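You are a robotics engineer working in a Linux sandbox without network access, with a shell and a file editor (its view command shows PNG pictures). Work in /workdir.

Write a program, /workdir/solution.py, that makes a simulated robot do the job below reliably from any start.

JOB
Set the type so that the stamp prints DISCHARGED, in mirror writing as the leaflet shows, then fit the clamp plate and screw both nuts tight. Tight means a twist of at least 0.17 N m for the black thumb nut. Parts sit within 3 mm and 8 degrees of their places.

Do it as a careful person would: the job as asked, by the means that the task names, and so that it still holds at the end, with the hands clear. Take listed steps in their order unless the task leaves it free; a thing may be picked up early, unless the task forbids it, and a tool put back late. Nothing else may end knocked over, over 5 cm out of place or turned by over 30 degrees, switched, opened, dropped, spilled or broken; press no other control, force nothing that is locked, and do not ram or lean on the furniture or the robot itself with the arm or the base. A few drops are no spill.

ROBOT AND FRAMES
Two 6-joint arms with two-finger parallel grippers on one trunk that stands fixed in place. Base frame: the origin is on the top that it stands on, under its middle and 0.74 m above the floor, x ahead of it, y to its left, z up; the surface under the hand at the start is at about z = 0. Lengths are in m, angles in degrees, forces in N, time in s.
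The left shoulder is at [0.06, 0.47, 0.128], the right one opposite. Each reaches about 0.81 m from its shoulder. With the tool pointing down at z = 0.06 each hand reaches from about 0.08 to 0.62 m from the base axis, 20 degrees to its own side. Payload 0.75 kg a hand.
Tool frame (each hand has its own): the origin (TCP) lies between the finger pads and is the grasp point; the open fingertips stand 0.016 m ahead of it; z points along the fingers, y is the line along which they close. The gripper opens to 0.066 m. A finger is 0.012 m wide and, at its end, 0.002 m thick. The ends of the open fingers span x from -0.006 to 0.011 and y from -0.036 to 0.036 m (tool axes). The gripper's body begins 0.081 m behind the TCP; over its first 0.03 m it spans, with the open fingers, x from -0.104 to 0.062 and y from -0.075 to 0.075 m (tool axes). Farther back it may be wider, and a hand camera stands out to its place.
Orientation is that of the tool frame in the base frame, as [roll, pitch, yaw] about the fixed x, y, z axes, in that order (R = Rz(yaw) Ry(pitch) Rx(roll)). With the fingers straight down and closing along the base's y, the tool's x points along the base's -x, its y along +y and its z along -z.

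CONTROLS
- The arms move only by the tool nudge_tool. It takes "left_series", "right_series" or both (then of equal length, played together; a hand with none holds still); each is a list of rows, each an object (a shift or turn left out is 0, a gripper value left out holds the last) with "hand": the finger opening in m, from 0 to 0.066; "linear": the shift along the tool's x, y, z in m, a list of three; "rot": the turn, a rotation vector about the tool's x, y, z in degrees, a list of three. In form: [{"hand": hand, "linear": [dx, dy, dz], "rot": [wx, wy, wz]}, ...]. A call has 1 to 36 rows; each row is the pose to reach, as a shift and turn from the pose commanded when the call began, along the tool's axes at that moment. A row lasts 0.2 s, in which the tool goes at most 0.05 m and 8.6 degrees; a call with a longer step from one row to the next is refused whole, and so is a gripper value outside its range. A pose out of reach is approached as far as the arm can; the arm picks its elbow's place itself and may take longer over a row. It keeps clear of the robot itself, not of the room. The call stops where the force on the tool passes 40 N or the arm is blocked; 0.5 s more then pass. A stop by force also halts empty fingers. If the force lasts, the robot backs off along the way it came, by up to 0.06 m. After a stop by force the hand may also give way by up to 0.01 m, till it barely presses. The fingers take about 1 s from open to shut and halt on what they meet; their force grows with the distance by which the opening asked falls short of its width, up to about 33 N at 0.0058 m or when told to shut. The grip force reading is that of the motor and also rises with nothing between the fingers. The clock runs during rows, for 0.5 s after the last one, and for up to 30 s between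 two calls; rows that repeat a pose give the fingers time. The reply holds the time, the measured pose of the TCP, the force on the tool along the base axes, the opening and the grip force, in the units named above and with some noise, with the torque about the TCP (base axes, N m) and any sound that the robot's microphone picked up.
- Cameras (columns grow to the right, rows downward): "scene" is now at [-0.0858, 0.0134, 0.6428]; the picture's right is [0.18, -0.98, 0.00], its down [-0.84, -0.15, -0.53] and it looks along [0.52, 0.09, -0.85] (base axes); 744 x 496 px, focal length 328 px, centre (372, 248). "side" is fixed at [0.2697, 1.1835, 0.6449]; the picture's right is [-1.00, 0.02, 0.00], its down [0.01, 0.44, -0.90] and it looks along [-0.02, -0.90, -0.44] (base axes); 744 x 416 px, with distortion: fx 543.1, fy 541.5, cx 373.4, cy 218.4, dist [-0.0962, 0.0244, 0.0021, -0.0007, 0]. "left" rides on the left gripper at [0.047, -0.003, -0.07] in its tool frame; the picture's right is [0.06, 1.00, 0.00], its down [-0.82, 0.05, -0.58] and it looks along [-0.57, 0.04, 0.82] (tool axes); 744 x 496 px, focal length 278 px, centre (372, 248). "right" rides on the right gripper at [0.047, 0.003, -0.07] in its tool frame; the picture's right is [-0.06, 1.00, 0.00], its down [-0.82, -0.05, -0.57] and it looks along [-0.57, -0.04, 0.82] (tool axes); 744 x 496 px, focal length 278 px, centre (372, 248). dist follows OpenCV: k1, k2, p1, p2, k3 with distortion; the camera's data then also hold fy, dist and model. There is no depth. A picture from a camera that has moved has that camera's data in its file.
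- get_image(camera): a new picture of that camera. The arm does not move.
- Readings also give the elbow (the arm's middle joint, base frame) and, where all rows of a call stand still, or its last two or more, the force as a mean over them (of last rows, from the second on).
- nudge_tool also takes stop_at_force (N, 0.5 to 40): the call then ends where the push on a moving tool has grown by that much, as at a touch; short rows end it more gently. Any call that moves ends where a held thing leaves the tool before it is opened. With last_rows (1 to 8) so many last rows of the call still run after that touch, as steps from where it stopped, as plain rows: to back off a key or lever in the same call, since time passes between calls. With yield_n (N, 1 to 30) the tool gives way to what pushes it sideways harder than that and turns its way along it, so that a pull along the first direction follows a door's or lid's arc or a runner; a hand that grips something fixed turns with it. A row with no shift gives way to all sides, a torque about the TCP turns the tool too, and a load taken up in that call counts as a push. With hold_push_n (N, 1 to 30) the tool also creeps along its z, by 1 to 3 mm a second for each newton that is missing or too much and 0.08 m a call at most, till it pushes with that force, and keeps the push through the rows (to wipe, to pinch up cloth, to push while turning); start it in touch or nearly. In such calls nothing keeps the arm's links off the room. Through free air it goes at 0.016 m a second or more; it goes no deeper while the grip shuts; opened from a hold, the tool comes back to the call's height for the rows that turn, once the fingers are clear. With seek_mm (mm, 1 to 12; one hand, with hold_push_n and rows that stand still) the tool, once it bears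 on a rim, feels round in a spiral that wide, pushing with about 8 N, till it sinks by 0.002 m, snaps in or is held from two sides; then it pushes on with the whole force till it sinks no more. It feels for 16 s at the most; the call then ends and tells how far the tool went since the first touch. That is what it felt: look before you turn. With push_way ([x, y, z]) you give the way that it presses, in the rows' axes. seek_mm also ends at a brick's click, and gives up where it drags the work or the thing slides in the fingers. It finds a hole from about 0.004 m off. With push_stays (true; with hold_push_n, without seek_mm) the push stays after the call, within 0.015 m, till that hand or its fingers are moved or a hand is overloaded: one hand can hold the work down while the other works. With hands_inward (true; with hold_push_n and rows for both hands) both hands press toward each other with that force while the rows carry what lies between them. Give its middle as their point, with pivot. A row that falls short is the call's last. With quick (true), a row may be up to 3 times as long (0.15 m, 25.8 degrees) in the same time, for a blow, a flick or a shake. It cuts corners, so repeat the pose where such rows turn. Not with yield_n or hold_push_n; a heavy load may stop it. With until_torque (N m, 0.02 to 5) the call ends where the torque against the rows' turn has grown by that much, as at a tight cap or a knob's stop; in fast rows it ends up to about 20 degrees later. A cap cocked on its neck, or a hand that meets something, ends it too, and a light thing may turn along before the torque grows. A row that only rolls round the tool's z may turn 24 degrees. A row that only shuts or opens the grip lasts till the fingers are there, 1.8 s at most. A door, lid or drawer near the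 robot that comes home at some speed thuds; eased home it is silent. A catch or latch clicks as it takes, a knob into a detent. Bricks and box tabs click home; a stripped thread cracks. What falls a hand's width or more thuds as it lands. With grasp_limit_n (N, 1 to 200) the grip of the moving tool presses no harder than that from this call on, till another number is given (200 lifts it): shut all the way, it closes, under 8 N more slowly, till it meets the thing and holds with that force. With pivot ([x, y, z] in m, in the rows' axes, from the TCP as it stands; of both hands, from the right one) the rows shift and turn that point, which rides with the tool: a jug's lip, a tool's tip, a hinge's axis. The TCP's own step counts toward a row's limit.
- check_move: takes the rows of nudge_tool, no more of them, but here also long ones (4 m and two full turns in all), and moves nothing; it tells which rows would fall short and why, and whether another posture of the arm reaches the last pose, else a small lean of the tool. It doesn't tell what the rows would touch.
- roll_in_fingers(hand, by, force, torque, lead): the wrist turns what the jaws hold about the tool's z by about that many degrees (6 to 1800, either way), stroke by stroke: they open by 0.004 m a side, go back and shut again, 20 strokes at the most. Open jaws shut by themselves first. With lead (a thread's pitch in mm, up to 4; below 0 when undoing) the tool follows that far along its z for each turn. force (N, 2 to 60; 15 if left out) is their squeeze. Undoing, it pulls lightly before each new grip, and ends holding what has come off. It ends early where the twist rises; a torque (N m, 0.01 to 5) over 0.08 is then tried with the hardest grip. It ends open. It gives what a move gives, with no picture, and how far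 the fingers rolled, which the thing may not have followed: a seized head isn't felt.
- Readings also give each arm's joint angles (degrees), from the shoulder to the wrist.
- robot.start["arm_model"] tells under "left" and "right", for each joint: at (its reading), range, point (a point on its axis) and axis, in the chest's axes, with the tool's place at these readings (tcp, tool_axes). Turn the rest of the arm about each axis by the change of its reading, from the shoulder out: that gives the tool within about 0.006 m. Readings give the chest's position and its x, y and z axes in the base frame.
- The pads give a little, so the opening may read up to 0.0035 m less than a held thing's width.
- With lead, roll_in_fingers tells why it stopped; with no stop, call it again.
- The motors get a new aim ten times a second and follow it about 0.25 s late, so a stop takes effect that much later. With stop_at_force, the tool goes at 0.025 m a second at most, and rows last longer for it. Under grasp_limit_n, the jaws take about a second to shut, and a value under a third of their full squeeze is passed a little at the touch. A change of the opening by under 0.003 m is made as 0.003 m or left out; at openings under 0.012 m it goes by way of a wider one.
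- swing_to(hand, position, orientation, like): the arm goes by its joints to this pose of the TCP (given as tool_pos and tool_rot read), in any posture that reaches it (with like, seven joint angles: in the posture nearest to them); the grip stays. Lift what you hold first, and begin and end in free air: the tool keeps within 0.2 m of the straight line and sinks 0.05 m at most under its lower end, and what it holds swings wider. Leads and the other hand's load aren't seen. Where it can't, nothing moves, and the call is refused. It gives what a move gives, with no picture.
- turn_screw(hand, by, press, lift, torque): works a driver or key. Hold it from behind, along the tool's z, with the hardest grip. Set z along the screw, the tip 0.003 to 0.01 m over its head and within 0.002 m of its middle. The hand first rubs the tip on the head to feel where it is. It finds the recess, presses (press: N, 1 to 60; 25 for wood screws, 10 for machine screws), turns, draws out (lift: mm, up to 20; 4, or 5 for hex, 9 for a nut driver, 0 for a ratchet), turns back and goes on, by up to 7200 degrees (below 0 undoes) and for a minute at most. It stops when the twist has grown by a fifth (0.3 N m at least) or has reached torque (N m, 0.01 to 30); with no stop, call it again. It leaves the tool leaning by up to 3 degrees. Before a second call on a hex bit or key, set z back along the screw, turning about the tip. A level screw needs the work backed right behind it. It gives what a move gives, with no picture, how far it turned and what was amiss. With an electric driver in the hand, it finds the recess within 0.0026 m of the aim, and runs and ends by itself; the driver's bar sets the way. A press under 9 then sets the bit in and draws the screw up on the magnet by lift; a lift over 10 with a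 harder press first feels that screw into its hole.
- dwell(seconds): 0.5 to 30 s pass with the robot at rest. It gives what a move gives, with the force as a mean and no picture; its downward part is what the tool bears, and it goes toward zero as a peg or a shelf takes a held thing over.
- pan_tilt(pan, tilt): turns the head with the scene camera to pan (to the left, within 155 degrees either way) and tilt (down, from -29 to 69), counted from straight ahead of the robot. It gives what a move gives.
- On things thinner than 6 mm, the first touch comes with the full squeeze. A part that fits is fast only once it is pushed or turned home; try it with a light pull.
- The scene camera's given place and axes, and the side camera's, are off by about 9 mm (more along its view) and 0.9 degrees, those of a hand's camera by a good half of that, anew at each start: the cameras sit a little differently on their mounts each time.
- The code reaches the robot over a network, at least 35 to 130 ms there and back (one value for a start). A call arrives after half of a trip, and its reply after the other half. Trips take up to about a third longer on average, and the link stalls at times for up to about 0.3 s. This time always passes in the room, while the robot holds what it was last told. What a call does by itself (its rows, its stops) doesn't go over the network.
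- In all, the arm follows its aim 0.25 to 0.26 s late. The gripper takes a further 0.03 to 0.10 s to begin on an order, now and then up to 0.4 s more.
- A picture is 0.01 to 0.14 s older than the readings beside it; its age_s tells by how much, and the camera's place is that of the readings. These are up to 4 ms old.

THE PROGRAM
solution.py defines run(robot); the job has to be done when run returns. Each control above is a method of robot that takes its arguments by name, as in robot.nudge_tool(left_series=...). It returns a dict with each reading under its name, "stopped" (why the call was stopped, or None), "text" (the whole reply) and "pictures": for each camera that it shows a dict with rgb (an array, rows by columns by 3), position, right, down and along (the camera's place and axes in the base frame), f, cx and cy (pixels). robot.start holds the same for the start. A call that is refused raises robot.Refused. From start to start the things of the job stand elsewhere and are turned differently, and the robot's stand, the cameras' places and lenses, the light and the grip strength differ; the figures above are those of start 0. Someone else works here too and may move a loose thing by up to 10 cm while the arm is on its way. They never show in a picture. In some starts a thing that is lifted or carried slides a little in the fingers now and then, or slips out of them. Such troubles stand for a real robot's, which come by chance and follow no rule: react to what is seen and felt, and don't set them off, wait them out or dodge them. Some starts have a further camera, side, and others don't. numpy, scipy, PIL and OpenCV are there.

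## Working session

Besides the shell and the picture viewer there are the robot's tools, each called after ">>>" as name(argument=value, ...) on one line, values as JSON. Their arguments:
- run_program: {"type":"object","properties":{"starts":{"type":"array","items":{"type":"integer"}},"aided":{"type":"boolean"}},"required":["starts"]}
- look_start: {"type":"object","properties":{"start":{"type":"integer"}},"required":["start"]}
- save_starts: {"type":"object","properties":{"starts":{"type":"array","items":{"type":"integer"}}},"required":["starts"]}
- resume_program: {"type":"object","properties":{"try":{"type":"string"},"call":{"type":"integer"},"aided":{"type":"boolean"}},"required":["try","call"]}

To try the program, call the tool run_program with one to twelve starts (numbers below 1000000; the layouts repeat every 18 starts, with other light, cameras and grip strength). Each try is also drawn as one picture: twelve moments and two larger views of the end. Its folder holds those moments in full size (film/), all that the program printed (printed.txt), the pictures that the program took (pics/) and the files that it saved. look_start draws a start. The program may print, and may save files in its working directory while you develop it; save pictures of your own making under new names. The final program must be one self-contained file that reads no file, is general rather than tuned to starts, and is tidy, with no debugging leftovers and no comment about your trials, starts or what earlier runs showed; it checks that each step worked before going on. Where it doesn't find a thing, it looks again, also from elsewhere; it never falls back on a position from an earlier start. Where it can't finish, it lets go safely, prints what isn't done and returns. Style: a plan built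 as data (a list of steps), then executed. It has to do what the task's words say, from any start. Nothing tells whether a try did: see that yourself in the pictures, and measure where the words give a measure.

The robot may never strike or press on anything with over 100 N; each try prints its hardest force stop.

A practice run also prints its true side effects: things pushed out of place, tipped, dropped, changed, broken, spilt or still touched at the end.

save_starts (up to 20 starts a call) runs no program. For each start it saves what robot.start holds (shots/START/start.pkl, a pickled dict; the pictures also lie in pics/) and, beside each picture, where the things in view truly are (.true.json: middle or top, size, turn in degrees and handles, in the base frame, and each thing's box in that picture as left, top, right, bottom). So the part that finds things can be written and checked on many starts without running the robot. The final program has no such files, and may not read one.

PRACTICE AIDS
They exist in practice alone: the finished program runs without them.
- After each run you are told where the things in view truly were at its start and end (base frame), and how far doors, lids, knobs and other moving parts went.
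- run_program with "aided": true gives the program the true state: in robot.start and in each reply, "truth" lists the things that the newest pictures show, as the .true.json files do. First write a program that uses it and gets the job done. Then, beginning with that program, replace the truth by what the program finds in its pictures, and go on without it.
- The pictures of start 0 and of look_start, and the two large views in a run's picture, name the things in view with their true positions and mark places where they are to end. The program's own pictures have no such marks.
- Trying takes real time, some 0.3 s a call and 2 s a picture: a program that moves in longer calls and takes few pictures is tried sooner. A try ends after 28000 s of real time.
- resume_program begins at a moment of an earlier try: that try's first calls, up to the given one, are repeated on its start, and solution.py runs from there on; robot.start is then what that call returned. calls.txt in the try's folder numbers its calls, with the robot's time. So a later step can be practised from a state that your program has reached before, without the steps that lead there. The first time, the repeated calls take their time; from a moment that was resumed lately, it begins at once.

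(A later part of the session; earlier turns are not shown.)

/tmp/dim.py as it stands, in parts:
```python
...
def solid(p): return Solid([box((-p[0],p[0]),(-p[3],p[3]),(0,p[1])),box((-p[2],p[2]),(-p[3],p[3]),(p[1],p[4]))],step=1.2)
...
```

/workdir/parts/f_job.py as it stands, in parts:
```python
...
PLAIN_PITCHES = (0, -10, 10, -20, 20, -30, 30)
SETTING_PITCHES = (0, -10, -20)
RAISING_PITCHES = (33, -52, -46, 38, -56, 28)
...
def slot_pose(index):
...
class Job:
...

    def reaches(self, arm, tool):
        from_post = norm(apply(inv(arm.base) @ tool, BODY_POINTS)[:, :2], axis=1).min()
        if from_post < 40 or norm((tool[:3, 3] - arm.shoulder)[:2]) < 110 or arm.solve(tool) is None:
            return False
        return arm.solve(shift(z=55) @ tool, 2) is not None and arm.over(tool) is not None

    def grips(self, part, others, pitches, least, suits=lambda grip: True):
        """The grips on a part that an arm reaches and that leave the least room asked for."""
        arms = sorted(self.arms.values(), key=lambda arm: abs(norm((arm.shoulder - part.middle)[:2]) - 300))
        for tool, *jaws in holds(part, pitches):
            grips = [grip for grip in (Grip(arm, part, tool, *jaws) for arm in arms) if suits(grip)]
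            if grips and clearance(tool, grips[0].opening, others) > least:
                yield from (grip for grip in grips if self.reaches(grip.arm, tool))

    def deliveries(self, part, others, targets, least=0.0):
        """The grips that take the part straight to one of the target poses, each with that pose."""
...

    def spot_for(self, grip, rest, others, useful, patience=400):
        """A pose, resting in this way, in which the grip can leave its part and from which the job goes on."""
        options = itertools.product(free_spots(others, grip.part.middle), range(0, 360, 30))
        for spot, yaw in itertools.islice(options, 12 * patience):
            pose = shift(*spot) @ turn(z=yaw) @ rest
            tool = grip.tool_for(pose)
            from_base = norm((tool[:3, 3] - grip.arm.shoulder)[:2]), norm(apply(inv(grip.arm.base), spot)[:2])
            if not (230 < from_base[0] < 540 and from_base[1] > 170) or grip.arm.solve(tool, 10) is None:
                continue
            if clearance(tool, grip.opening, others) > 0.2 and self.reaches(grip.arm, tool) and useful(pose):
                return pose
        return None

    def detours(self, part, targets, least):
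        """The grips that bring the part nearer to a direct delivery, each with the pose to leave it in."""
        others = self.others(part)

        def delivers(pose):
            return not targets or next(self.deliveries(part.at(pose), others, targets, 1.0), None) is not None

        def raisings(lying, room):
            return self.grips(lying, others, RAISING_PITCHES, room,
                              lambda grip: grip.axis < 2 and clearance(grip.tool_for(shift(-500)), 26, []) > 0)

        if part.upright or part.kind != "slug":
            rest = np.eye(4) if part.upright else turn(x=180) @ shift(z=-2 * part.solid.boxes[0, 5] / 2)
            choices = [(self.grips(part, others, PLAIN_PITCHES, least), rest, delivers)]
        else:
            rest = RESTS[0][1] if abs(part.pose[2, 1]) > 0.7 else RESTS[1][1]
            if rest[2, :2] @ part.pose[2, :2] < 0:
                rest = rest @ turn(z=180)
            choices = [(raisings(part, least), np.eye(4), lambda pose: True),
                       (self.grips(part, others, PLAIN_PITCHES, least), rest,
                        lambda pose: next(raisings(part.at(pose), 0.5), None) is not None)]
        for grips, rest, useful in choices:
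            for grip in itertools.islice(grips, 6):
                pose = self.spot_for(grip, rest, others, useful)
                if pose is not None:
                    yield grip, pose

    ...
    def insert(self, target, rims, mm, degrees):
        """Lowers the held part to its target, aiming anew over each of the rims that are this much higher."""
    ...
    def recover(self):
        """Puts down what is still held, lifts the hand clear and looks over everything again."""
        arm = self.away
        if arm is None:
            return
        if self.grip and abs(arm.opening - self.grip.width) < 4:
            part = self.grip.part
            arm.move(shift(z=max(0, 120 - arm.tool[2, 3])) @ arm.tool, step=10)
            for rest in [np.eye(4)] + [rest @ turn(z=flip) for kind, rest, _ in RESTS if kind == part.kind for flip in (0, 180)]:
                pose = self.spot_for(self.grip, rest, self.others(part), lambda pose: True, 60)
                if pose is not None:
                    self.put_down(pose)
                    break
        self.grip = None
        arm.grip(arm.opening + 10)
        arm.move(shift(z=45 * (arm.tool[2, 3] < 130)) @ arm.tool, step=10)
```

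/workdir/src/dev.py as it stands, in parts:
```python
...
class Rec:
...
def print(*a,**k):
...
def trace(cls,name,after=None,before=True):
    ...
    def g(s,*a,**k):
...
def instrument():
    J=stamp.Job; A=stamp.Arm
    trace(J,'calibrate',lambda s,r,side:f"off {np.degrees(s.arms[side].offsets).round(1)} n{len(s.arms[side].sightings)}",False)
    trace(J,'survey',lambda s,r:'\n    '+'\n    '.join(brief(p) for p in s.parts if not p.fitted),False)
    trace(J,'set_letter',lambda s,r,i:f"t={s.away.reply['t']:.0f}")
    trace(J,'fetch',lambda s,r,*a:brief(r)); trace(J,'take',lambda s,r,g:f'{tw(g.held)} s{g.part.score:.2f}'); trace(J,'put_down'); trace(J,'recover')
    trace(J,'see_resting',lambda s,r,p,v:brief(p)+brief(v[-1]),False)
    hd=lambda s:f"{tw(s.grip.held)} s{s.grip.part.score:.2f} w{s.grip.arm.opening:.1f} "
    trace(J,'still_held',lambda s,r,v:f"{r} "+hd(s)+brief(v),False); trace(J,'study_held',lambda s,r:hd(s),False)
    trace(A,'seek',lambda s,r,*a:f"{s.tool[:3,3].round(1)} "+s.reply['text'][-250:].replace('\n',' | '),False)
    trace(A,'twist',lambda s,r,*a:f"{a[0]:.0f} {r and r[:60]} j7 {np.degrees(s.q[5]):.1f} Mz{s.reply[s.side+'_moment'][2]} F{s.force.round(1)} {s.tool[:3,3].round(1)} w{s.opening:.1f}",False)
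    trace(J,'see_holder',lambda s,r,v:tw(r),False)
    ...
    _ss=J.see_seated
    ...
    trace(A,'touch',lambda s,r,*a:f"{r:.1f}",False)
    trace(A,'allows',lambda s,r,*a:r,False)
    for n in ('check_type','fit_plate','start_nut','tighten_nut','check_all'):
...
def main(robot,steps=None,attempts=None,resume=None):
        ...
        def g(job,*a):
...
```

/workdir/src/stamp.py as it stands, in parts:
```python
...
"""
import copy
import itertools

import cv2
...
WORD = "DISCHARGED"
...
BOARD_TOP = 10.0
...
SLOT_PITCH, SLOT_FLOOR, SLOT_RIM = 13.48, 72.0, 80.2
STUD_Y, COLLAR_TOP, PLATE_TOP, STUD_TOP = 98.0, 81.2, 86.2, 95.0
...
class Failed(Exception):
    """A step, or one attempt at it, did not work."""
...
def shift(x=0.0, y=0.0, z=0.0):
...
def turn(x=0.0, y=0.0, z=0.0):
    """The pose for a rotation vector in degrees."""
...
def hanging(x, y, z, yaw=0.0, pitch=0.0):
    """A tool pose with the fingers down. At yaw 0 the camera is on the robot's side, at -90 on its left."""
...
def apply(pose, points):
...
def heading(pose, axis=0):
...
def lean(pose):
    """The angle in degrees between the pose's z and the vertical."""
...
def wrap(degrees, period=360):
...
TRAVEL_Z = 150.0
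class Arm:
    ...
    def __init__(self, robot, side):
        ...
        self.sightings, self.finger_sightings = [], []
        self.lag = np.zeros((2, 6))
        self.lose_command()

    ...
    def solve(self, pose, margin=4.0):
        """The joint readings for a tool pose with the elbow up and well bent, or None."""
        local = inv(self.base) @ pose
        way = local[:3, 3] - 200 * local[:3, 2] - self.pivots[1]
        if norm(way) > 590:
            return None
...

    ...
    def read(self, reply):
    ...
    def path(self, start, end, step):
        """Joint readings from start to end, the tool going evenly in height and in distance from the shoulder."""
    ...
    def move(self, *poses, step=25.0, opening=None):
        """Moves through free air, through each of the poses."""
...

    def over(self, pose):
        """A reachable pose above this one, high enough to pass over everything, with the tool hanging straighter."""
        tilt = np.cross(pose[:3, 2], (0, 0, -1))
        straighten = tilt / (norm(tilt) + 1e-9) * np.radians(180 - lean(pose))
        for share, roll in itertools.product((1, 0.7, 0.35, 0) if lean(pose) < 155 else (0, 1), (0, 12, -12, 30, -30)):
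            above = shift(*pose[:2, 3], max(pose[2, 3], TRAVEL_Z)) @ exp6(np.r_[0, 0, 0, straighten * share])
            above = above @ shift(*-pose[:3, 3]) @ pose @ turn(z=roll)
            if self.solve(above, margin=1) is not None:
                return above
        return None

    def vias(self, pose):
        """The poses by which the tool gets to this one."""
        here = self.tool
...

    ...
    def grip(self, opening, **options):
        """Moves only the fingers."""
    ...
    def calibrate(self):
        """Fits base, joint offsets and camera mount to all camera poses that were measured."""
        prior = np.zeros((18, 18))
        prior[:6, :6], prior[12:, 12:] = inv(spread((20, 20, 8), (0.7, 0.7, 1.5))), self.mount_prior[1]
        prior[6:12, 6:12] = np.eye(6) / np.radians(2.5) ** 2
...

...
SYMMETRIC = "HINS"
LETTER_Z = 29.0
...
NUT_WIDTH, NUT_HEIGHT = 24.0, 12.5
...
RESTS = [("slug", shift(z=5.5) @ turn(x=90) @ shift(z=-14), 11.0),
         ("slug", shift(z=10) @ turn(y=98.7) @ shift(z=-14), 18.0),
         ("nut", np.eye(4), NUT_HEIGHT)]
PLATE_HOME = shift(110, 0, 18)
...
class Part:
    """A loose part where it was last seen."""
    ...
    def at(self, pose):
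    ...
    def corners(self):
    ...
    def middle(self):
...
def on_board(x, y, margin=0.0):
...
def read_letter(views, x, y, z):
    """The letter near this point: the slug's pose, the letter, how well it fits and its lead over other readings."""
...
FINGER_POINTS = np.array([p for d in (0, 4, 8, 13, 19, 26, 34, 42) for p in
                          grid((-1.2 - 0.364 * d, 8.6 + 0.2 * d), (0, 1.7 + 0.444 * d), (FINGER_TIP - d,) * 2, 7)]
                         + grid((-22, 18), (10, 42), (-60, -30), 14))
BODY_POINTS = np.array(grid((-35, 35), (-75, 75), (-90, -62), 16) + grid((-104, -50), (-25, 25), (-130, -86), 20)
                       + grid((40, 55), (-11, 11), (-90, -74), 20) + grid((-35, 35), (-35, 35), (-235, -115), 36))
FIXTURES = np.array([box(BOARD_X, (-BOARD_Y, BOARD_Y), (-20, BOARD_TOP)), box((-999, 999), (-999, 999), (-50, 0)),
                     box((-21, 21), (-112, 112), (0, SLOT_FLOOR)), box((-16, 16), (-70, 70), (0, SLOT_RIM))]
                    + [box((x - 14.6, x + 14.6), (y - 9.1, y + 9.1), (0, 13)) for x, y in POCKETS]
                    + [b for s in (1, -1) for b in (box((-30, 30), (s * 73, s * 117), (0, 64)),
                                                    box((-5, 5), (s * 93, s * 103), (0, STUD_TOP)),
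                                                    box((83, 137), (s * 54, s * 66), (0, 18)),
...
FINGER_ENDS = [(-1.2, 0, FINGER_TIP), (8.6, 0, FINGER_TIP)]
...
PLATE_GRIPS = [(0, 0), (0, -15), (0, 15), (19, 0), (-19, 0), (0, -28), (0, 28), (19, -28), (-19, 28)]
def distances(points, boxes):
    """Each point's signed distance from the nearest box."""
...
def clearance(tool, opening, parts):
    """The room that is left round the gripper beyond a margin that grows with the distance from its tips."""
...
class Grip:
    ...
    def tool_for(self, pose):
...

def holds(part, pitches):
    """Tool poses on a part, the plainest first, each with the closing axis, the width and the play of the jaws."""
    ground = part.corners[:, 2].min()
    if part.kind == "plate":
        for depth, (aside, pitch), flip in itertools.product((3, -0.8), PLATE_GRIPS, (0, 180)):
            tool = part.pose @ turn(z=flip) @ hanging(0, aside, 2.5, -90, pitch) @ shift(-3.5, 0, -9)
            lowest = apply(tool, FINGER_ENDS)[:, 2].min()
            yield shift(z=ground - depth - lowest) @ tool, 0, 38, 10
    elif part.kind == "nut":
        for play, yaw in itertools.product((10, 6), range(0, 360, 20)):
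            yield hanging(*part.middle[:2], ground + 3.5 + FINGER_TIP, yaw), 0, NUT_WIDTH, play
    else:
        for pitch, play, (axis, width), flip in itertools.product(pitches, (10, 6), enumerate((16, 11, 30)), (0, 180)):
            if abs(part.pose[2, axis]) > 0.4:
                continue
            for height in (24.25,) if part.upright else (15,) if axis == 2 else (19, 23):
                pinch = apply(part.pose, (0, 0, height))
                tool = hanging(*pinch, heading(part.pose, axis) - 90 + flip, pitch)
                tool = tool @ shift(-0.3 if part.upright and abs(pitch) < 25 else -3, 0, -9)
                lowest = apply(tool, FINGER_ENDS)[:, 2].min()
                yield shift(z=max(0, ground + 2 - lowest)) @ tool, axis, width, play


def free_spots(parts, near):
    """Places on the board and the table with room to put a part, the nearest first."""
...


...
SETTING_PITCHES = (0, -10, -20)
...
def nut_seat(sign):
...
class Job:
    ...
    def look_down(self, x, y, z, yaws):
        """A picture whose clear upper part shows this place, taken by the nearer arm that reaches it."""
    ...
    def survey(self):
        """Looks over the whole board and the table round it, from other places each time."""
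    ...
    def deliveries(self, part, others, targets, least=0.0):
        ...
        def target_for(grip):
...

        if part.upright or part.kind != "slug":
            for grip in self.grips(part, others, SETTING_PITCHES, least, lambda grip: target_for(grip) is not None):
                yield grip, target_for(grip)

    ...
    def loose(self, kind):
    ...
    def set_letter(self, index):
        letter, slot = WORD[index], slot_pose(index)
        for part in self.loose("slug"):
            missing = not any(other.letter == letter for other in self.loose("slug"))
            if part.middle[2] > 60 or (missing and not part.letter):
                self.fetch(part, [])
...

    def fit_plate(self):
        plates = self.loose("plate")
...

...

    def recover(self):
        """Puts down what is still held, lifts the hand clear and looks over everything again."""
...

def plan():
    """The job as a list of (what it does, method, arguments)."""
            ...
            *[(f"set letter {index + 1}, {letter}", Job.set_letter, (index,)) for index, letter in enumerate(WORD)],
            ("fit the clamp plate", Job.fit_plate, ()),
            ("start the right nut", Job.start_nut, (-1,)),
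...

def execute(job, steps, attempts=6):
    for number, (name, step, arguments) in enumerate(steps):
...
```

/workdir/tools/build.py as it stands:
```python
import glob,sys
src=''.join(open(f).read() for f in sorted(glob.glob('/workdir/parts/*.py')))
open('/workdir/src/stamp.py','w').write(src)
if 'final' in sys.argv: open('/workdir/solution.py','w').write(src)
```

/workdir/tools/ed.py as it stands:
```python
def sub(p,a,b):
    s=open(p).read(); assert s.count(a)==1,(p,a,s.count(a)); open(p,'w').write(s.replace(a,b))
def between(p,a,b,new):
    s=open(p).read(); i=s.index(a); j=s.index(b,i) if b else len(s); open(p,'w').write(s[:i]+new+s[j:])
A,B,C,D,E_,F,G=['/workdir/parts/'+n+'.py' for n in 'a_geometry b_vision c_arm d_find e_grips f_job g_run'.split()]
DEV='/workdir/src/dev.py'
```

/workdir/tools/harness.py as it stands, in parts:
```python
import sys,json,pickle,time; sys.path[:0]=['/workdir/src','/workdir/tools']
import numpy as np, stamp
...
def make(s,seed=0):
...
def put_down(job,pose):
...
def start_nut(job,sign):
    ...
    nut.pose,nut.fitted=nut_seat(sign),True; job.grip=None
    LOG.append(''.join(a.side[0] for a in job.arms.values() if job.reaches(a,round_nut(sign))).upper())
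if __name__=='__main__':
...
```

```bash
cd /workdir && cat > /tmp/e3.py <<'EOF'
import sys; sys.path.insert(0,'/workdir/tools')
from ed import *
between(E_,'def free_spots(parts, near):',None,
'''def free_spots(parts, near, giver, takers):
    """Places on the board and the table with room to put a part, which one arm reaches and one of some others."""
    spots = np.array([(x, y, BOARD_TOP * on_board(x, y) + 0.5) for x in range(-175, 240, 15) for y in range(-405, 406, 15)
                      if on_board(x, y, 20) or not on_board(x, y, -40)])
    room = np.minimum(distances(spots, FIXTURES[2:4]) - 25, distances(spots, FIXTURES[4:]))
    for part in parts:
        room = np.minimum(room, distances(apply(inv(part.pose), spots), part.solid.boxes) - 14)
    ranges = [norm((spots - arm.shoulder)[:, :2], axis=1) for arm in (giver, *takers)]
    stretch = np.maximum(ranges[0], np.min(ranges[1:], 0))
    from_post = norm(apply(inv(giver.base), spots)[:, :2], axis=1)
    costs = (0.5 * norm((spots - near)[:, :2], axis=1) - 6 * np.minimum(room, 35) + 120 * (spots[:, 2] < 5)
             + 2 * np.maximum(stretch - 480, 0))
    usable = (room > 19) & (stretch < 590) & (np.min(ranges, 0) > 230) & (from_post > 120)
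    return [spots[k] - (0, 0, 0.5) for k in np.argsort(costs) if usable[k]]
''')
between(F,'    def spot_for(self','    def detours(self',
'''    def spot_for(self, grip, rest, useful, takers, patience=150):
        """A pose, resting in this way, in which the grip can leave its part and from which the job goes on."""
        others = self.others(grip.part)
        spots = free_spots(others, grip.part.middle, grip.arm, takers)
        for spot, yaw in itertools.product(spots[:20] + spots[20::1 + len(spots) // patience], range(0, 360, 30)):
            pose = shift(*spot) @ turn(z=yaw) @ rest
            tool = grip.tool_for(pose)
            if self.reaches(grip.arm, tool) and clearance(tool, grip.opening, others) > 0.2 and useful(pose):
                return pose
        return None

''')
sub(F,'''        others = self.others(part)

        def delivers(pose):''','''        others, takers = self.others(part), self.arms.values()
        if targets and (part.upright or part.kind != "slug"):
            takers = {grip.arm for grip, _ in self.deliveries(part.at(targets[0]), [], targets, -np.inf)}

        def delivers(pose):''')
sub(F,'''            for grip in itertools.islice(grips, 6):
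                pose = self.spot_for(grip, rest, others, useful)
''','''            for grip in itertools.islice(grips, 6 if takers else 0):
                pose = self.spot_for(grip, rest, useful, takers)
''')
sub(F,"self.spot_for(self.grip, rest, self.others(part), lambda pose: True, 60)","self.spot_for(self.grip, rest, lambda pose: True, [arm], 30)")
between(F,'    def reaches(self, arm, tool):','    def grips(self','')
s=open(F).read()
import re
s=re.sub(r'self\.reaches\(((?:grip\.)?arm), ',r'\1.reaches(',s); open(F,'w').write(s)
sub(C,'''    def vias(self, pose):''','''    def reaches(self, pose):
        """Whether the tool can come down to this pose from above, clear of the arm's foot and the camera's post."""
        key = (pose[:3] * (50, 50, 50, 0.5)).round().astype(int).tobytes()
        if key not in self.known_reach:
            from_post = norm(apply(inv(self.base) @ pose, BODY_POINTS)[:, :2], axis=1).min()
            self.known_reach[key] = (from_post > 40 and norm((pose[:3, 3] - self.shoulder)[:2]) > 110
                                     and self.solve(pose) is not None and self.solve(shift(z=55) @ pose, 2) is not None
                                     and self.over(pose) is not None)
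        return self.known_reach[key]

    def vias(self, pose):''')
sub(C,"        self.lag = np.zeros((2, 6))\n","        self.lag, self.known_reach = np.zeros((2, 6)), {}\n")
sub(C,"        prior = np.zeros((18, 18))\n","        prior, self.known_reach = np.zeros((18, 18)), {}\n")
sub(F,"SETTING_PITCHES = (0, -10, -20)","SETTING_PITCHES = (0, -10, 10, -20, 20)")
EOF
python /tmp/e3.py && python tools/build.py && sed -i 's/job.reaches(a,round_nut(sign))/a.reaches(round_nut(sign))/' tools/harness.py && grep -n "reaches" parts/f_job.py | cut -c1-150
export OMP_NUM_THREADS=1; python - <<'EOF'
import sys; sys.path[:0]=['/workdir/tools','/workdir/src']
from harness import *
for pitch in (-20,-10,0,10,20):
    p=Part('slug',slot_pose(4),'A'); nb=[Part('slug',slot_pose(k),'A') for k in range(4)]
    for tool,ax,w,play in holds(p,[pitch]):
        if ax==0 and tool[1,0]>.5:
            f=apply(tool,FINGER_POINTS+(0,8,0)); top=f[f[:,2]<99.5+1]
            print(pitch,play,round(clearance(tool,w+play,nb),1),round(clearance(tool,w,nb),1),'ymin',(top[:,1].min()-p.pose[1,3]).round(1),'zmin',f[:,2].min().round(1),tool[:3,2].round(2))
EOF
(timeout 280 python tools/harness.py 0 0 1 2 3 4 5 6 7 8 > /tmp/h1.txt 2>&1 &) ; timeout 280 python tools/harness.py 0 9 10 11 12 13 14 15 16 17 > /tmp/h2.txt 2>&1; while pgrep -f harness.py >/dev/null; do sleep 2; done; cat /tmp/h1.txt /tmp/h2.txt
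```

```text
95:        """A picture whose clear upper part shows this place, taken by the nearer arm that reaches it."""
127:        """The grips on a part that an arm reaches and that leave the least room asked for."""
132:                yield from (grip for grip in grips if grip.arm.reaches(tool))
141:                if grip.arm.reaches(tool) and (part.kind != "nut" or abs(grip.arm.solve(tool)[5]) < 0.6):
156:            if grip.arm.reaches(tool) and clearance(tool, grip.opening, others) > 0.2 and useful(pose):
288:            if not arm.reaches(tool) or clearance(tool, grip.width, self.others(grip.part)) < -4:
441:        arm = min(self.arms.values(), key=lambda arm: (not arm.reaches(round_nut(sign)), arm is not self.away))
-20 10 5.4 3.1 ymin -3.5 zmin 87.5 [ 0.   -0.34 -0.94]
-20 6 4.0 3.1 ymin -3.5 zmin 87.5 [ 0.   -0.34 -0.94]
-10 10 4.6 2.1 ymin -4.0 zmin 88.7 [ 0.   -0.17 -0.98]
-10 6 3.2 2.1 ymin -4.0 zmin 88.7 [ 0.   -0.17 -0.98]
0 10 3.9 0.5 ymin -4.4 zmin 90.0 [ 0.  0. -1.]
0 6 2.1 0.5 ymin -4.4 zmin 90.0 [ 0.  0. -1.]
10 10 3.5 -0.8 ymin -4.6 zmin 89.8 [-0.    0.17 -0.98]
10 6 1.6 -0.8 ymin -4.6 zmin 89.8 [-0.    0.17 -0.98]
20 10 3.5 -1.5 ymin -8.2 zmin 89.9 [-0.    0.34 -0.94]
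20 6 1.5 -1.5 ymin -8.2 zmin 89.9 [-0.    0.34 -0.94]
 0 [285.  25.] D:r0/27 I:l33/1^l0/27 S:r0/27 C:l0/18 H:l0/15 A:r10/26 R:l0/27 G:l10/2 E:l0/27 D:r0/27>r20/27 P:l15/4 n:r0/1R n:l0/-0L  | 15 picks 2s
 1 [235. -25.] D:r0/20 I:l33/1^l10/21 S:r0/8 C:l33/1^l10/20 H:l10/0 A:r33/1^r0/16 R:l0/27 G:r0/2>l20/2 E:l0/27 D:r0/27 P:r0/4 n:r0/0R n:l0/2L  | 17 picks 1s
 2 [185.  25.] D:r0/23 I:l0/10 S:r0/27 C:l0/27 H:r0/-2>r0/25 A:r0/27 R:l0/27 G:r10/2>r20/6 E:l0/27 D:r10/24 P:l0/4 n:r0/2R n:l0/2L  | 15 picks 1s
 3 [235. -25.] D:r0/26 I:l10/26 S:r0/20 C:l10/26 H:l0/20 A:r0/4>r0/27 R:l0/17 G:r10/6 E:l0/27 D:r0/27 P:r0/4 n:r0/2R n:l0/2L  | 14 picks 1s
 4 [335.  75.] D:r10/27 I:l0/25 S:r33/1^r20/27 C:l0/27 H:l0/10 A:r0/27>l0/5 R:l0/1>l33/1^l0/16 G:r0/10>l0/5 E:l0/27 D:r33/1^r0/27>l0/5 P:l15/4 n:r0/0R n:FAIL(there is no way to take a nut)(4s)  | 19 picks 5s
 5 [185. -25.] D:r0/16 I:l10/23 S:r0/4 C:l0/27 H:l0/5 A:r33/1^r0/27 R:l0/27 G:r20/1>r0/5 E:l0/27 D:r0/27 P:r0/4 n:r0/2R n:l0/2L  | 15 picks 1s
 6 [235. -25.] D:r0/27 I:l10/15 S:r0/27 C:l10/26 H:r20/0n A:r0/18 R:l28/-1n^l0/7 G:r10/4>r10/4 E:l0/27 D:r0/0n P:r0/4 n:r0/1R n:l0/2L  | 15 picks 1s
 7 [185.  25.] D:r0/26 I:l0/27 S:r0/27 C:l0/27 H:l0/4>l0/6 A:r0/27 R:l0/27 G:r0/10>r20/6 E:l0/15 D:r33/1^r10/22 P:l0/4 n:r0/2R n:l0/2L  | 16 picks 1s
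 8 [235. -25.] D:r0/27 I:r10/-3>r33/1^l10/1>l52/1^l10/21 S:r0/7 C:l33/1^l10/21 H:l0/13 A:r0/13 R:l0/27 G:r10/10 E:l0/27 D:r0/25 P:r0/4 n:r0/2R n:l0/2L  | 18 picks 2s
 9 [185.  25.] D:r0/21 I:l0/27 S:r0/24 C:l0/18 H:l0/10 A:r0/27 R:l0/27 G:r20/1 E:l0/24 D:r10/14 P:l0/4 n:r0/2R n:l0/2L  | 13 picks 1s
10 [185.  25.] D:r0/13 I:l0/27 S:r0/23 C:l0/13 H:l0/1>l0/6 A:r33/1^r0/24 R:l0/27 G:r0/0n>l10/7 E:l0/27 D:r10/8 P:l0/4 n:r0/2R n:l0/-4L  | 16 picks 4s
11 [185. -25.] D:r0/25 I:l10/26 S:r0/27 C:l0/27 H:l0/7 A:r0/27 R:l0/27 G:r20/2 E:r33/1^l33/1^l0/27 D:r0/27 P:r0/4 n:r0/2R n:l0/2L  | 15 picks 1s
12 [235. -25.] D:r0/6 I:l10/17 S:r0/27 C:l10/12 H:r0/3>r10/6 A:r33/1^r0/26 R:l0/27 G:r0/8 E:l0/27 D:r0/27 P:r0/4 n:l0/2>r0/2R n:l0/2L  | 16 picks 2s
13 [185.  25.] D:r0/11 I:l0/11 S:r46/1n^r0/22 C:l0/27 H:l0/22 A:r0/25 R:l33/1^l0/27 G:r10/14 E:l0/27 D:r10/25 P:l0/4 n:r0/2R n:l0/2L  | 15 picks 1s
14 [235. -25.] D:r0/17 I:l10/26 S:r0/1>r33/1^r0/16 C:l10/14 H:r0/2>r10/4 A:r0/10 R:l0/27 G:r0/4 E:l0/27 D:r0/27 P:r0/4 n:r0/2R n:l0/0L  | 16 picks 1s
15 [235. -25.] D:r0/20 I:l10/16 S:r0/27 C:l10/15 H:l0/10 A:r0/18 R:l0/27 G:r0/5 E:l33/1^l0/27 D:r0/27 P:r0/4 n:r0/1R n:l0/2L  | 14 picks 0s
16 [185.  25.] D:r0/6 I:l0/27 S:r0/27 C:l46/1n^l0/27 H:l0/6 A:r10/16 R:l0/19 G:l10/2 E:l0/27 D:r10/15 P:l0/4 n:r0/0R n:l0/2L  | 14 picks 1s
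17 [235. -25.] D:r0/19 I:l10/21 S:r0/9 C:l10/25 H:l10/2 A:r10/1>r0/27 R:l0/27 G:r10/8 E:l33/1^l0/27 D:r0/27 P:r0/4 n:r0/2R n:l0/2L  | 15 picks 1s
```

```bash
cd /workdir && sed -i 's/SETTING_PITCHES = (0, -10, 10, -20, 20)/SETTING_PITCHES = (0, -10, 10, -20, 15)/' parts/f_job.py && python tools/build.py && export OMP_NUM_THREADS=1; python - <<'EOF'
import sys; sys.path[:0]=['/workdir/tools','/workdir/src']
from harness import *
for s in range(18):
    job,H=make(s); o=f'{s} '
    for p in job.parts:
        if p.kind=='nut':
            c=[(round(clearance(t,w+pl,[]),1),pl,round(heading(t))) for t,ax,w,pl in holds(p,[0])]
            o+=f'{p.middle.round(0)} best10 {max(x for x in c if x[1]==10)} best6 {max(x for x in c if x[1]==6)[0]} | '
    print(o.replace('np.float64',''))
EOF
```

```text
0 [  7. 142.  16.] best10 ((-0.2), 10, -100) best6 0.1 | [ -38. -139.   16.] best10 ((2.5), 10, 80) best6 2.5 | 
1 [112. 143.  16.] best10 ((2.5), 10, 180) best6 2.5 | [ 52. -95.  16.] best10 ((2.3), 10, 180) best6 2.2 | 
2 [-69.  64.  16.] best10 ((2.5), 10, 180) best6 2.5 | [  76. -219.   16.] best10 ((2.5), 10, 180) best6 2.5 | 
3 [-66.  61.  16.] best10 ((2.5), 10, 180) best6 2.5 | [  86. -146.   16.] best10 ((2.5), 10, 180) best6 2.5 | 
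4 [ 55. -78.  16.] best10 ((2.5), 10, 180) best6 2.5 | [   2. -183.   16.] best10 ((2.5), 10, 140) best6 2.5 | 
5 [ 69. 211.  16.] best10 ((2.5), 10, 160) best6 2.5 | [ 115. -190.   16.] best10 ((2.5), 10, 180) best6 2.5 | 
6 [-62. 145.  16.] best10 ((2.5), 10, 180) best6 2.5 | [  51. -141.   16.] best10 ((2.5), 10, 160) best6 2.5 | 
7 [ -9. 189.  16.] best10 ((2.5), 10, 180) best6 2.5 | [ -46. -146.   16.] best10 ((2.5), 10, 80) best6 2.5 | 
8 [-76. 115.  16.] best10 ((2.5), 10, 180) best6 2.5 | [62.  2. 16.] best10 ((2.5), 10, 180) best6 2.5 | 
9 [ 47. 217.  16.] best10 ((2.5), 10, -80) best6 2.5 | [ 127. -144.   16.] best10 ((2.5), 10, 40) best6 2.5 | 
10 [53. 62. 16.] best10 ((2.2), 10, 180) best6 2.2 | [  89. -163.   16.] best10 ((2.5), 10, 180) best6 2.5 | 
11 [ 75. 211.  16.] best10 ((2.5), 10, 180) best6 2.5 | [-75. -69.  16.] best10 ((2.5), 10, 180) best6 2.5 | 
12 [103. 218.  16.] best10 ((2.5), 10, 160) best6 2.5 | [ 65. 124.  16.] best10 ((2.5), 10, 180) best6 2.5 | 
13 [-74.   6.  16.] best10 ((2.5), 10, 180) best6 2.5 | [ 62. -76.  16.] best10 ((2.5), 10, 180) best6 2.5 | 
14 [ 52. 108.  16.] best10 ((1.2), 10, 180) best6 1.2 | [ 122. -151.   16.] best10 ((2.5), 10, 140) best6 2.5 | 
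15 [-70.  97.  16.] best10 ((2.5), 10, 180) best6 2.5 | [ -55. -158.   16.] best10 ((2.5), 10, 100) best6 2.5 | 
16 [-59. 116.  16.] best10 ((2.5), 10, 180) best6 2.5 | [  -6. -146.   16.] best10 ((2.5), 10, 80) best6 2.5 | 
17 [ 18. 148.  16.] best10 ((2.5), 10, 80) best6 2.5 | [ 105. -219.   16.] best10 ((2.5), 10, 180) best6 2.5 | 
```

```bash
cd /workdir && cat > /tmp/e4.py <<'EOF'
import sys; sys.path.insert(0,'/workdir/tools')
from ed import *
between(E_,'def holds(part, pitches):','def free_spots',
'''def holds(part, pitches):
    """Tool poses on a part, the plainest first, each with the closing axis, the width and the play of the jaws."""
    def down_to(tool, height):
        return shift(z=height + part.corners[:, 2].min() - apply(tool, FINGER_ENDS)[:, 2].min()) @ tool

    if part.kind == "plate":
        for height, (aside, pitch), flip in itertools.product((-3, 0.8), PLATE_GRIPS, (0, 180)):
            tool = part.pose @ turn(z=flip) @ hanging(0, aside, 2.5, -90, pitch) @ shift(-3.5, 0, -9)
            yield down_to(tool, height), 0, 38, 10
    elif part.kind == "nut":
        for pitch, play, yaw in itertools.product(pitches, (10, 6), range(0, 360, 20)):
            tool = hanging(*part.middle, yaw, pitch) @ shift(-2 * bool(pitch), 0, -12)
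            yield down_to(tool, 3.5), 0, NUT_WIDTH, play
    else:
        for pitch, play, (axis, width), flip in itertools.product(pitches, (10, 6), enumerate((16, 11, 30)), (0, 180)):
            if abs(part.pose[2, axis]) > 0.4:
                continue
            for height in (24.25,) if part.upright else (15,) if axis == 2 else (19, 23):
                tool = hanging(*apply(part.pose, (0, 0, height)), heading(part.pose, axis) - 90 + flip, pitch)
                tool = tool @ shift(-0.3 if part.upright and abs(pitch) < 25 else -3, 0, -9)
                yield max(tool, down_to(tool, 2), key=lambda pose: pose[2, 3]), axis, width, play


''')
sub(F,'''            for grip in self.grips(part, others, SETTING_PITCHES, least, lambda grip: target_for(grip) is not None):
''','''            pitches = SETTING_PITCHES if part.kind == "slug" else (0,)
            for grip in self.grips(part, others, pitches, least, lambda grip: target_for(grip) is not None):
''')
EOF
python /tmp/e4.py && python tools/build.py && export OMP_NUM_THREADS=1; python tools/harness.py 0 4 10 1 14 0; python - <<'EOF'
import sys; sys.path[:0]=['/workdir/tools','/workdir/src']
from harness import *
job,H=make(4)
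job.parts=[p for p in job.parts if p.kind!='slug']
nut=[p for p in job.parts if p.kind=='nut'][0]
T=[shift(0, STUD_Y, STUD_TOP) @ turn(z=yaw) for yaw in range(0, 360, 20)]
print({g.arm.side for g,_ in job.deliveries(nut.at(T[0]),[],T,-np.inf)})
L,R=job.arms['left'],job.arms['right']
for sp in free_spots(job.others(nut),nut.middle,R,[L])[:12]:
    print(sp,[max([round(clearance(t,34,[]),1) for t,*_ in holds(nut.at(shift(*sp)),[0]) if a.reaches(t)],default=None) for a in (L,R)],[round(norm((sp-a.shoulder)[:2])) for a in (L,R)])
EOF
```

```text
 4 [335.  75.] D:r10/27 I:l0/25 S:r33/1^r15/27 C:l0/27 H:l0/10 A:r0/27>l0/5 R:l0/1>l33/1^l0/16 G:r0/10>l0/5 E:l0/27 D:r33/1^r0/27>l0/5 P:l15/4 n:r0/0R n:FAIL(there is no way to take a nut)(6s)  | 19 picks 7s
10 [185.  25.] D:r0/13 I:l0/27 S:r0/23 C:l0/13 H:l0/1>l0/6 A:r33/1^r0/24 R:l0/27 G:r0/0n>l10/7 E:l0/27 D:r10/8 P:l0/4 n:r0/2R n:l10/3>l0/2L  | 17 picks 2s
 1 [235. -25.] D:r0/20 I:l33/1^l10/21 S:r0/8 C:l33/1^l10/20 H:l10/0 A:r33/1^r0/16 R:l0/27 G:r0/2>l20/2 E:l0/27 D:r0/27 P:r0/4 n:r0/0R n:l0/2L  | 17 picks 1s
14 [235. -25.] D:r0/17 I:l10/26 S:r0/1>r33/1^r0/16 C:l10/14 H:r0/2>r10/4 A:r0/10 R:l0/27 G:r0/4 E:l0/27 D:r0/27 P:r0/4 n:r0/2R n:l0/0L  | 16 picks 1s
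 0 [285.  25.] D:r0/27 I:l33/1^l0/27 S:r0/27 C:l0/18 H:l0/15 A:r10/26 R:l0/27 G:l10/2 E:l0/27 D:r0/27>l0/5 P:l15/4 n:r0/1R n:l10/1>l0/2L  | 16 picks 2s
{'left'}
[-85. -75.  10.] [np.float64(2.5), np.float64(2.5)] [507, 507]
[-85. -90.  10.] [np.float64(2.5), np.float64(2.5)] [521, 493]
[-85. -60.  10.] [np.float64(2.5), np.float64(2.5)] [493, 521]
[ -85. -105.   10.] [np.float64(2.5), np.float64(2.5)] [535, 479]
[-85. -45.  10.] [np.float64(2.5), np.float64(2.5)] [479, 535]
[-70. -75.  10.] [np.float64(2.5), np.float64(2.5)] [513, 513]
[ -85. -120.   10.] [None, np.float64(2.5)] [549, 466]
[-85. -30.  10.] [np.float64(2.5), None] [466, 549]
[-70. -90.  10.] [np.float64(2.5), np.float64(2.5)] [527, 499]
[-70. -60.  10.] [np.float64(2.5), np.float64(2.5)] [499, 527]
[-160.  -75.    0.] [np.float64(2.5), np.float64(2.5)] [484, 484]
[-175.  -75.    0.] [np.float64(2.5), np.float64(2.5)] [481, 481]
```

```bash
cd /workdir && export OMP_NUM_THREADS=1; python - <<'EOF'
import sys; sys.path[:0]=['/workdir/tools','/workdir/src']
from harness import *
job,H=make(4)
nut=[p for p in job.parts if p.kind=='nut' and p.middle[1]>-100][0]
print(nut.middle)
spare=[p for p in job.parts if p.letter in('N','T')]
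typ=[Part('slug',slot_pose(k),'A') for k in range(10)]
cases={'empty':spare+[Part('plate',PLATE_HOME)],'type':spare+typ+[Part('plate',PLATE_HOME)],'plate':spare+typ+[Part('plate',shift(z=COLLAR_TOP))],'nut':spare+typ+[Part('plate',shift(z=COLLAR_TOP)),Part('nut',nut_seat(-1))]}
for name,oth in cases.items():
  for a in job.arms.values():
    out=[]
    for pitch in (0,-10,10,-20,20,-30,30,-40,40):
        c=[(round(float(clearance(t,34,oth)),1),round(heading(t)),bool(a.reaches(t))) for t,_,_,pl in holds(nut,[pitch]) if pl==10 and a.solve(t) is not None]
        if c: out.append((pitch,max(c)))
    print(name,a.side,out)
EOF
```

```text
[ 55.   -78.    16.25]
empty left [(0, (2.5, 180, False)), (-10, (-0.9, 180, False)), (10, (-8.7, 0, False)), (-20, (-7.2, 180, True)), (20, (-7.2, -140, False)), (-30, (-6.6, 40, False)), (30, (-2.0, -140, False)), (-40, (-0.1, 40, False)), (40, (-12.5, -120, True))]
empty right [(0, (2.5, 180, False)), (-10, (-0.9, 180, False)), (10, (-7.8, 140, False)), (-20, (-5.0, -40, False)), (20, (-4.2, 140, False)), (-30, (0.9, -40, False)), (30, (-2.0, 140, False)), (-40, (2.4, -40, False)), (40, (-4.9, 120, True))]
type left [(0, (0.2, 0, False)), (-10, (-5.4, 180, False)), (10, (-9.2, 0, False)), (-20, (-8.3, 40, False)), (20, (-7.2, -140, False)), (-30, (-6.6, 40, False)), (30, (-2.0, -140, False)), (-40, (-0.1, 40, False)), (40, (-12.5, -120, True))]
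type right [(0, (0.2, 0, False)), (-10, (-5.4, 180, False)), (10, (-7.8, 140, False)), (-20, (-5.0, -40, False)), (20, (-4.2, 140, False)), (-30, (0.9, -40, False)), (30, (-2.0, 140, False)), (-40, (2.4, -40, False)), (40, (-4.9, 120, True))]
plate left [(0, (0.2, 0, False)), (-10, (-5.4, 180, False)), (10, (-9.2, 0, False)), (-20, (-8.3, 40, False)), (20, (-7.2, -140, False)), (-30, (-6.6, 40, False)), (30, (-2.0, -140, False)), (-40, (-0.1, 40, False)), (40, (-12.5, -120, True))]
plate right [(0, (0.2, 0, False)), (-10, (-5.4, 180, False)), (10, (-7.8, 140, False)), (-20, (-5.0, -40, False)), (20, (-4.2, 140, False)), (-30, (0.9, -40, False)), (30, (-2.0, 140, False)), (-40, (2.4, -40, False)), (40, (-4.9, 120, True))]
nut left [(0, (0.2, 0, False)), (-10, (-6.1, 180, False)), (10, (-9.2, 0, False)), (-20, (-8.3, 40, False)), (20, (-7.2, -140, False)), (-30, (-6.6, 40, False)), (30, (-2.0, -140, False)), (-40, (-0.1, 40, False)), (40, (-12.5, -120, True))]
nut right [(0, (0.2, 0, False)), (-10, (-6.1, 180, False)), (10, (-7.8, 140, False)), (-20, (-5.0, -40, False)), (20, (-4.2, 140, False)), (-30, (0.9, -40, False)), (30, (-2.0, 140, False)), (-40, (2.4, -40, False)), (40, (-4.9, 120, True))]
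```

```bash
cd /workdir && cat > /tmp/e5.py <<'EOF'
import sys; sys.path.insert(0,'/workdir/tools')
from ed import *
between(C,'    def over(self, pose):','    def reaches(self',
'''    def over(self, pose):
        """A reachable pose above this one, high enough to pass over everything, with the tool hanging straighter."""
        tilt, outward = np.cross(pose[:3, 2], (0, 0, -1)), np.cross(pose[:3, 3] - self.shoulder, (0, 0, 1))
        straighten = tilt / (norm(tilt) + 1e-9) * (180 - lean(pose))
        shares = (1, 0.7, 0.35, 0) if lean(pose) < 155 else (0, 1)
        for stretch, share, roll in itertools.product((0, 8, 16), shares, (0, 12, -12, 30, -30)):
            leaning = turn(*outward / norm(outward) * stretch) @ turn(*straighten * share)
            above = shift(*pose[:2, 3], max(pose[2, 3], TRAVEL_Z)) @ leaning @ shift(*-pose[:3, 3]) @ pose @ turn(z=roll)
            if self.solve(above, margin=1) is not None:
                return above
        return None

''')
sub(C,'''        if norm(way) > 590:''','''        if norm(way) > 598:''')
sub(C,'''with the elbow up and well bent, or None''','''with the elbow up and bent, or None''')
EOF
python /tmp/e5.py && python tools/build.py && export OMP_NUM_THREADS=1; python - <<'EOF'
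import sys; sys.path[:0]=['/workdir/tools','/workdir/src']
from harness import *
job,H=make(4); a=job.arms['right']
p=hanging(55,-78,29,0); print(a.solve(p),a.solve(shift(z=55)@p),a.over(p))
print(norm(a.pivots[2]-a.pivots[1]),norm(a.pivots[4]-a.pivots[2]),norm(a.rest_pose[:3,3]-a.pivots[4]))
EOF
(timeout 280 python tools/harness.py 1 0 1 2 3 4 5 6 7 8 > /tmp/h1.txt 2>&1 &) ; timeout 280 python tools/harness.py 1 9 10 11 12 13 14 15 16 17 > /tmp/h2.txt 2>&1; while pgrep -f harness.py >/dev/null; do sleep 2; done; cat /tmp/h1.txt /tmp/h2.txt | grep -E "FAIL|/-|\([0-9]+s\)|^ 4"
```

```text
[0.96 0.91 0.77 0.   1.45 0.95] [0.96 0.9  0.61 0.   1.63 0.95] [[ -1.    -0.     0.08  55.  ]
 [  0.     0.99   0.11 -78.  ]
 [ -0.08   0.11  -0.99 150.  ]
 [  0.     0.     0.     1.  ]]
305.8800745390258 300.0032999818502 199.74148292230134
 2 [185.  25.] D:r0/23 I:l0/10 S:r0/27 C:l0/27 H:r0/-2>r0/25 A:r0/27 R:l0/27 G:r10/2>l0/2 E:l0/27 D:r10/24 P:l0/4 n:r0/2R n:l0/2L  | 15 picks 1s
 4 [335.  75.] D:r10/27 I:l0/25 S:r33/1^r10/27 C:l0/27 H:l0/10 A:r0/27>l0/5 R:l0/1>l33/1^l0/16 G:r0/10>l0/5 E:l0/27 D:r33/1^r0/27>l0/5 P:l0/4 n:r0/0R n:r30/1>l0/2L  | 21 picks 3s
 6 [235. -25.] D:r0/27 I:l10/15 S:r0/27 C:l0/5 H:r20/0n A:r0/18 R:l28/-1n^l0/7 G:r10/4>r10/4 E:l0/27 D:r0/0n P:r0/4 n:r0/1R n:l0/2L  | 15 picks 1s
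 8 [235. -25.] D:r0/27 I:r10/-3>r33/1^l10/1>l52/1^l10/21 S:r0/7 C:l33/1^l0/27 H:l0/13 A:r0/13 R:l0/27 G:r0/10 E:l0/27 D:r0/25 P:r0/4 n:r0/2R n:l0/2L  | 18 picks 2s
```

```bash
cd /workdir && cat > /tmp/e6.py <<'EOF'
import sys; sys.path.insert(0,'/workdir/tools')
from ed import *
sub(F,'''        for part in self.loose("slug"):
            missing''','''        for part in sorted(self.loose("slug"), key=lambda part: -part.middle[1]):
            missing''')
sub(F,'''    def fit_plate(self):''','''    def first_misprint(self):
        """The first slot that does not show its letter the right way up, or None."""
        unread = list(range(len(WORD)))
        for x, z, yaw in ((0, 155, -90), (-25, 170, -45), (20, 185, -110)):
            views = [view for y in (-45, 0, 45) for view in self.look_down(x, y, z, (yaw, yaw + 25))]
            for index in list(unread):
                slot = slot_pose(index)
                pose, letter, match, _ = read_letter(views, *slot[:2, 3], SLOT_FLOOR + LETTER_Z)
                turned = wrap(heading(pose), 180 if letter in SYMMETRIC else 360)
                if match > 0.7 and letter == WORD[index] and abs(turned) < 10 and norm((pose - slot)[:2, 3]) < 2.6:
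                    unread.remove(index)
            if not unread:
                return None
        return unread[0]

    def check_type(self):
        """Reads the type. From a wrong slot on, it is taken out and set again."""
        first = self.first_misprint()
        if first is not None:
            for part in self.parts:
                part.fitted = part.fitted and part.middle[1] < slot_pose(first - 0.5)[1, 3]
            raise Failed(f"letter {first + 1} does not read as it should")

    def fit_plate(self):''')
sub(F,'''        letter, slot = WORD[index], slot_pose(index)
''','''        letter, slot = WORD[index], slot_pose(index)
        if sum(part.fitted for part in self.parts) > index:
            return
''')
sub(F,'''        first = self.first_misprint()
''','''        for index in range(len(WORD)):
            self.set_letter(index)
        first = self.first_misprint()
''')
between(F,'    def recover(self):',None,'''    def lay_aside(self):
        """Puts down the part that is still held."""
        grip, arm, part = self.grip, self.grip.arm, self.grip.part
        arm.move(shift(z=max(0, 135 - arm.tool[2, 3])) @ arm.tool, step=10)
        if part.kind == "plate":
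            poses = (pose for pose in (PLATE_HOME, PLATE_HOME @ turn(z=180)) if arm.reaches(grip.tool_for(pose)))
        else:
            rests = [rest @ turn(z=flip) for kind, rest, _ in RESTS if kind == part.kind for flip in (0, 180)]
            poses = (self.spot_for(grip, rest, lambda pose: True, [arm], 30) for rest in [np.eye(4)] + rests)
        pose = next((pose for pose in poses if pose is not None), None)
        if pose is not None:
            self.put_down(pose)

    def let_be(self):
        """Leaves the working hand empty and clear of everything."""
        arm = self.away
        if arm is None:
            return
        if self.grip and abs(arm.opening - self.grip.width) < 4:
            self.lay_aside()
        self.grip = None
        arm.grip(arm.opening + 10, grasp_limit_n=200)
        arm.move(shift(z=45 * (arm.tool[2, 3] < 130)) @ arm.tool, step=10)

    def recover(self):
        """Starts afresh after a trouble: with an empty hand and a new look at everything."""
        self.let_be()
        if self.surveys:
            self.survey()
''')
between(G,'def execute(',None,'''def attempt(job, name, *actions):
    """Whether the actions went through. A trouble is printed."""
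    try:
        for action in actions:
            action()
        return True
    except (Failed, job.robot.Refused) as trouble:
        print(f"{name}: {trouble}")
        return False


def execute(job, steps, attempts=7):
    for number, (name, method, arguments) in enumerate(steps):
        step = functools.partial(method, job, *arguments)
        if not (attempt(job, name, step) or any(attempt(job, name, job.recover, step) for _ in range(attempts - 1))):
            any(attempt(job, "let go", job.let_be, job.park) for _ in range(3))
            print("Not done:", "; ".join(name for name, _, _ in steps[number:]))
            return


def run(robot):
    execute(Job(robot), plan())
''')
sub(A,'import copy\n','import copy\nimport functools\n')
sub(G,'''            ("fit the clamp plate"''','''            ("check the type", Job.check_type, ()),
            ("fit the clamp plate"''')
sub(DEV,"    trace(A,'allows'","""    _rl=stamp.read_letter
    def rl(views,x,y,z):
        r=_rl(views,x,y,z)
        if sys._getframe(1).f_code.co_name=='first_misprint': print(f"   read {r[1]} m{r[2]:.2f} l{r[3]:.2f} hd{stamp.heading(r[0]):.0f} {(r[0][:2,3]-(x,y)).round(1)}")
        return r
    stamp.read_letter=rl
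    trace(A,'allows'""")
EOF
python /tmp/e6.py && python tools/build.py && cat > solution.py <<'EOF'
import sys; sys.path.insert(0,'/workdir/src')
import dev,stamp
def run(robot): dev.main(robot,stamp.plan(),4)
EOF
cp solution.py src/wrapper.py
OMP_NUM_THREADS=1 python tools/harness.py 0 2 4 | cut -c1-100
```

```text
 2 [185.  25.] D:r0/23 I:l0/10 S:r0/27 C:l0/27 H:r0/-2>r0/25 A:r0/27 R:l0/27 G:r10/2>l0/2 E:l0/27 D:
 4 [335.  75.] D:r10/27 I:l0/25 S:l0/1>l33/1^r33/1^r33/1^r10/27 C:l0/27 H:l0/10 A:r0/27>l0/5 R:l0/16
```

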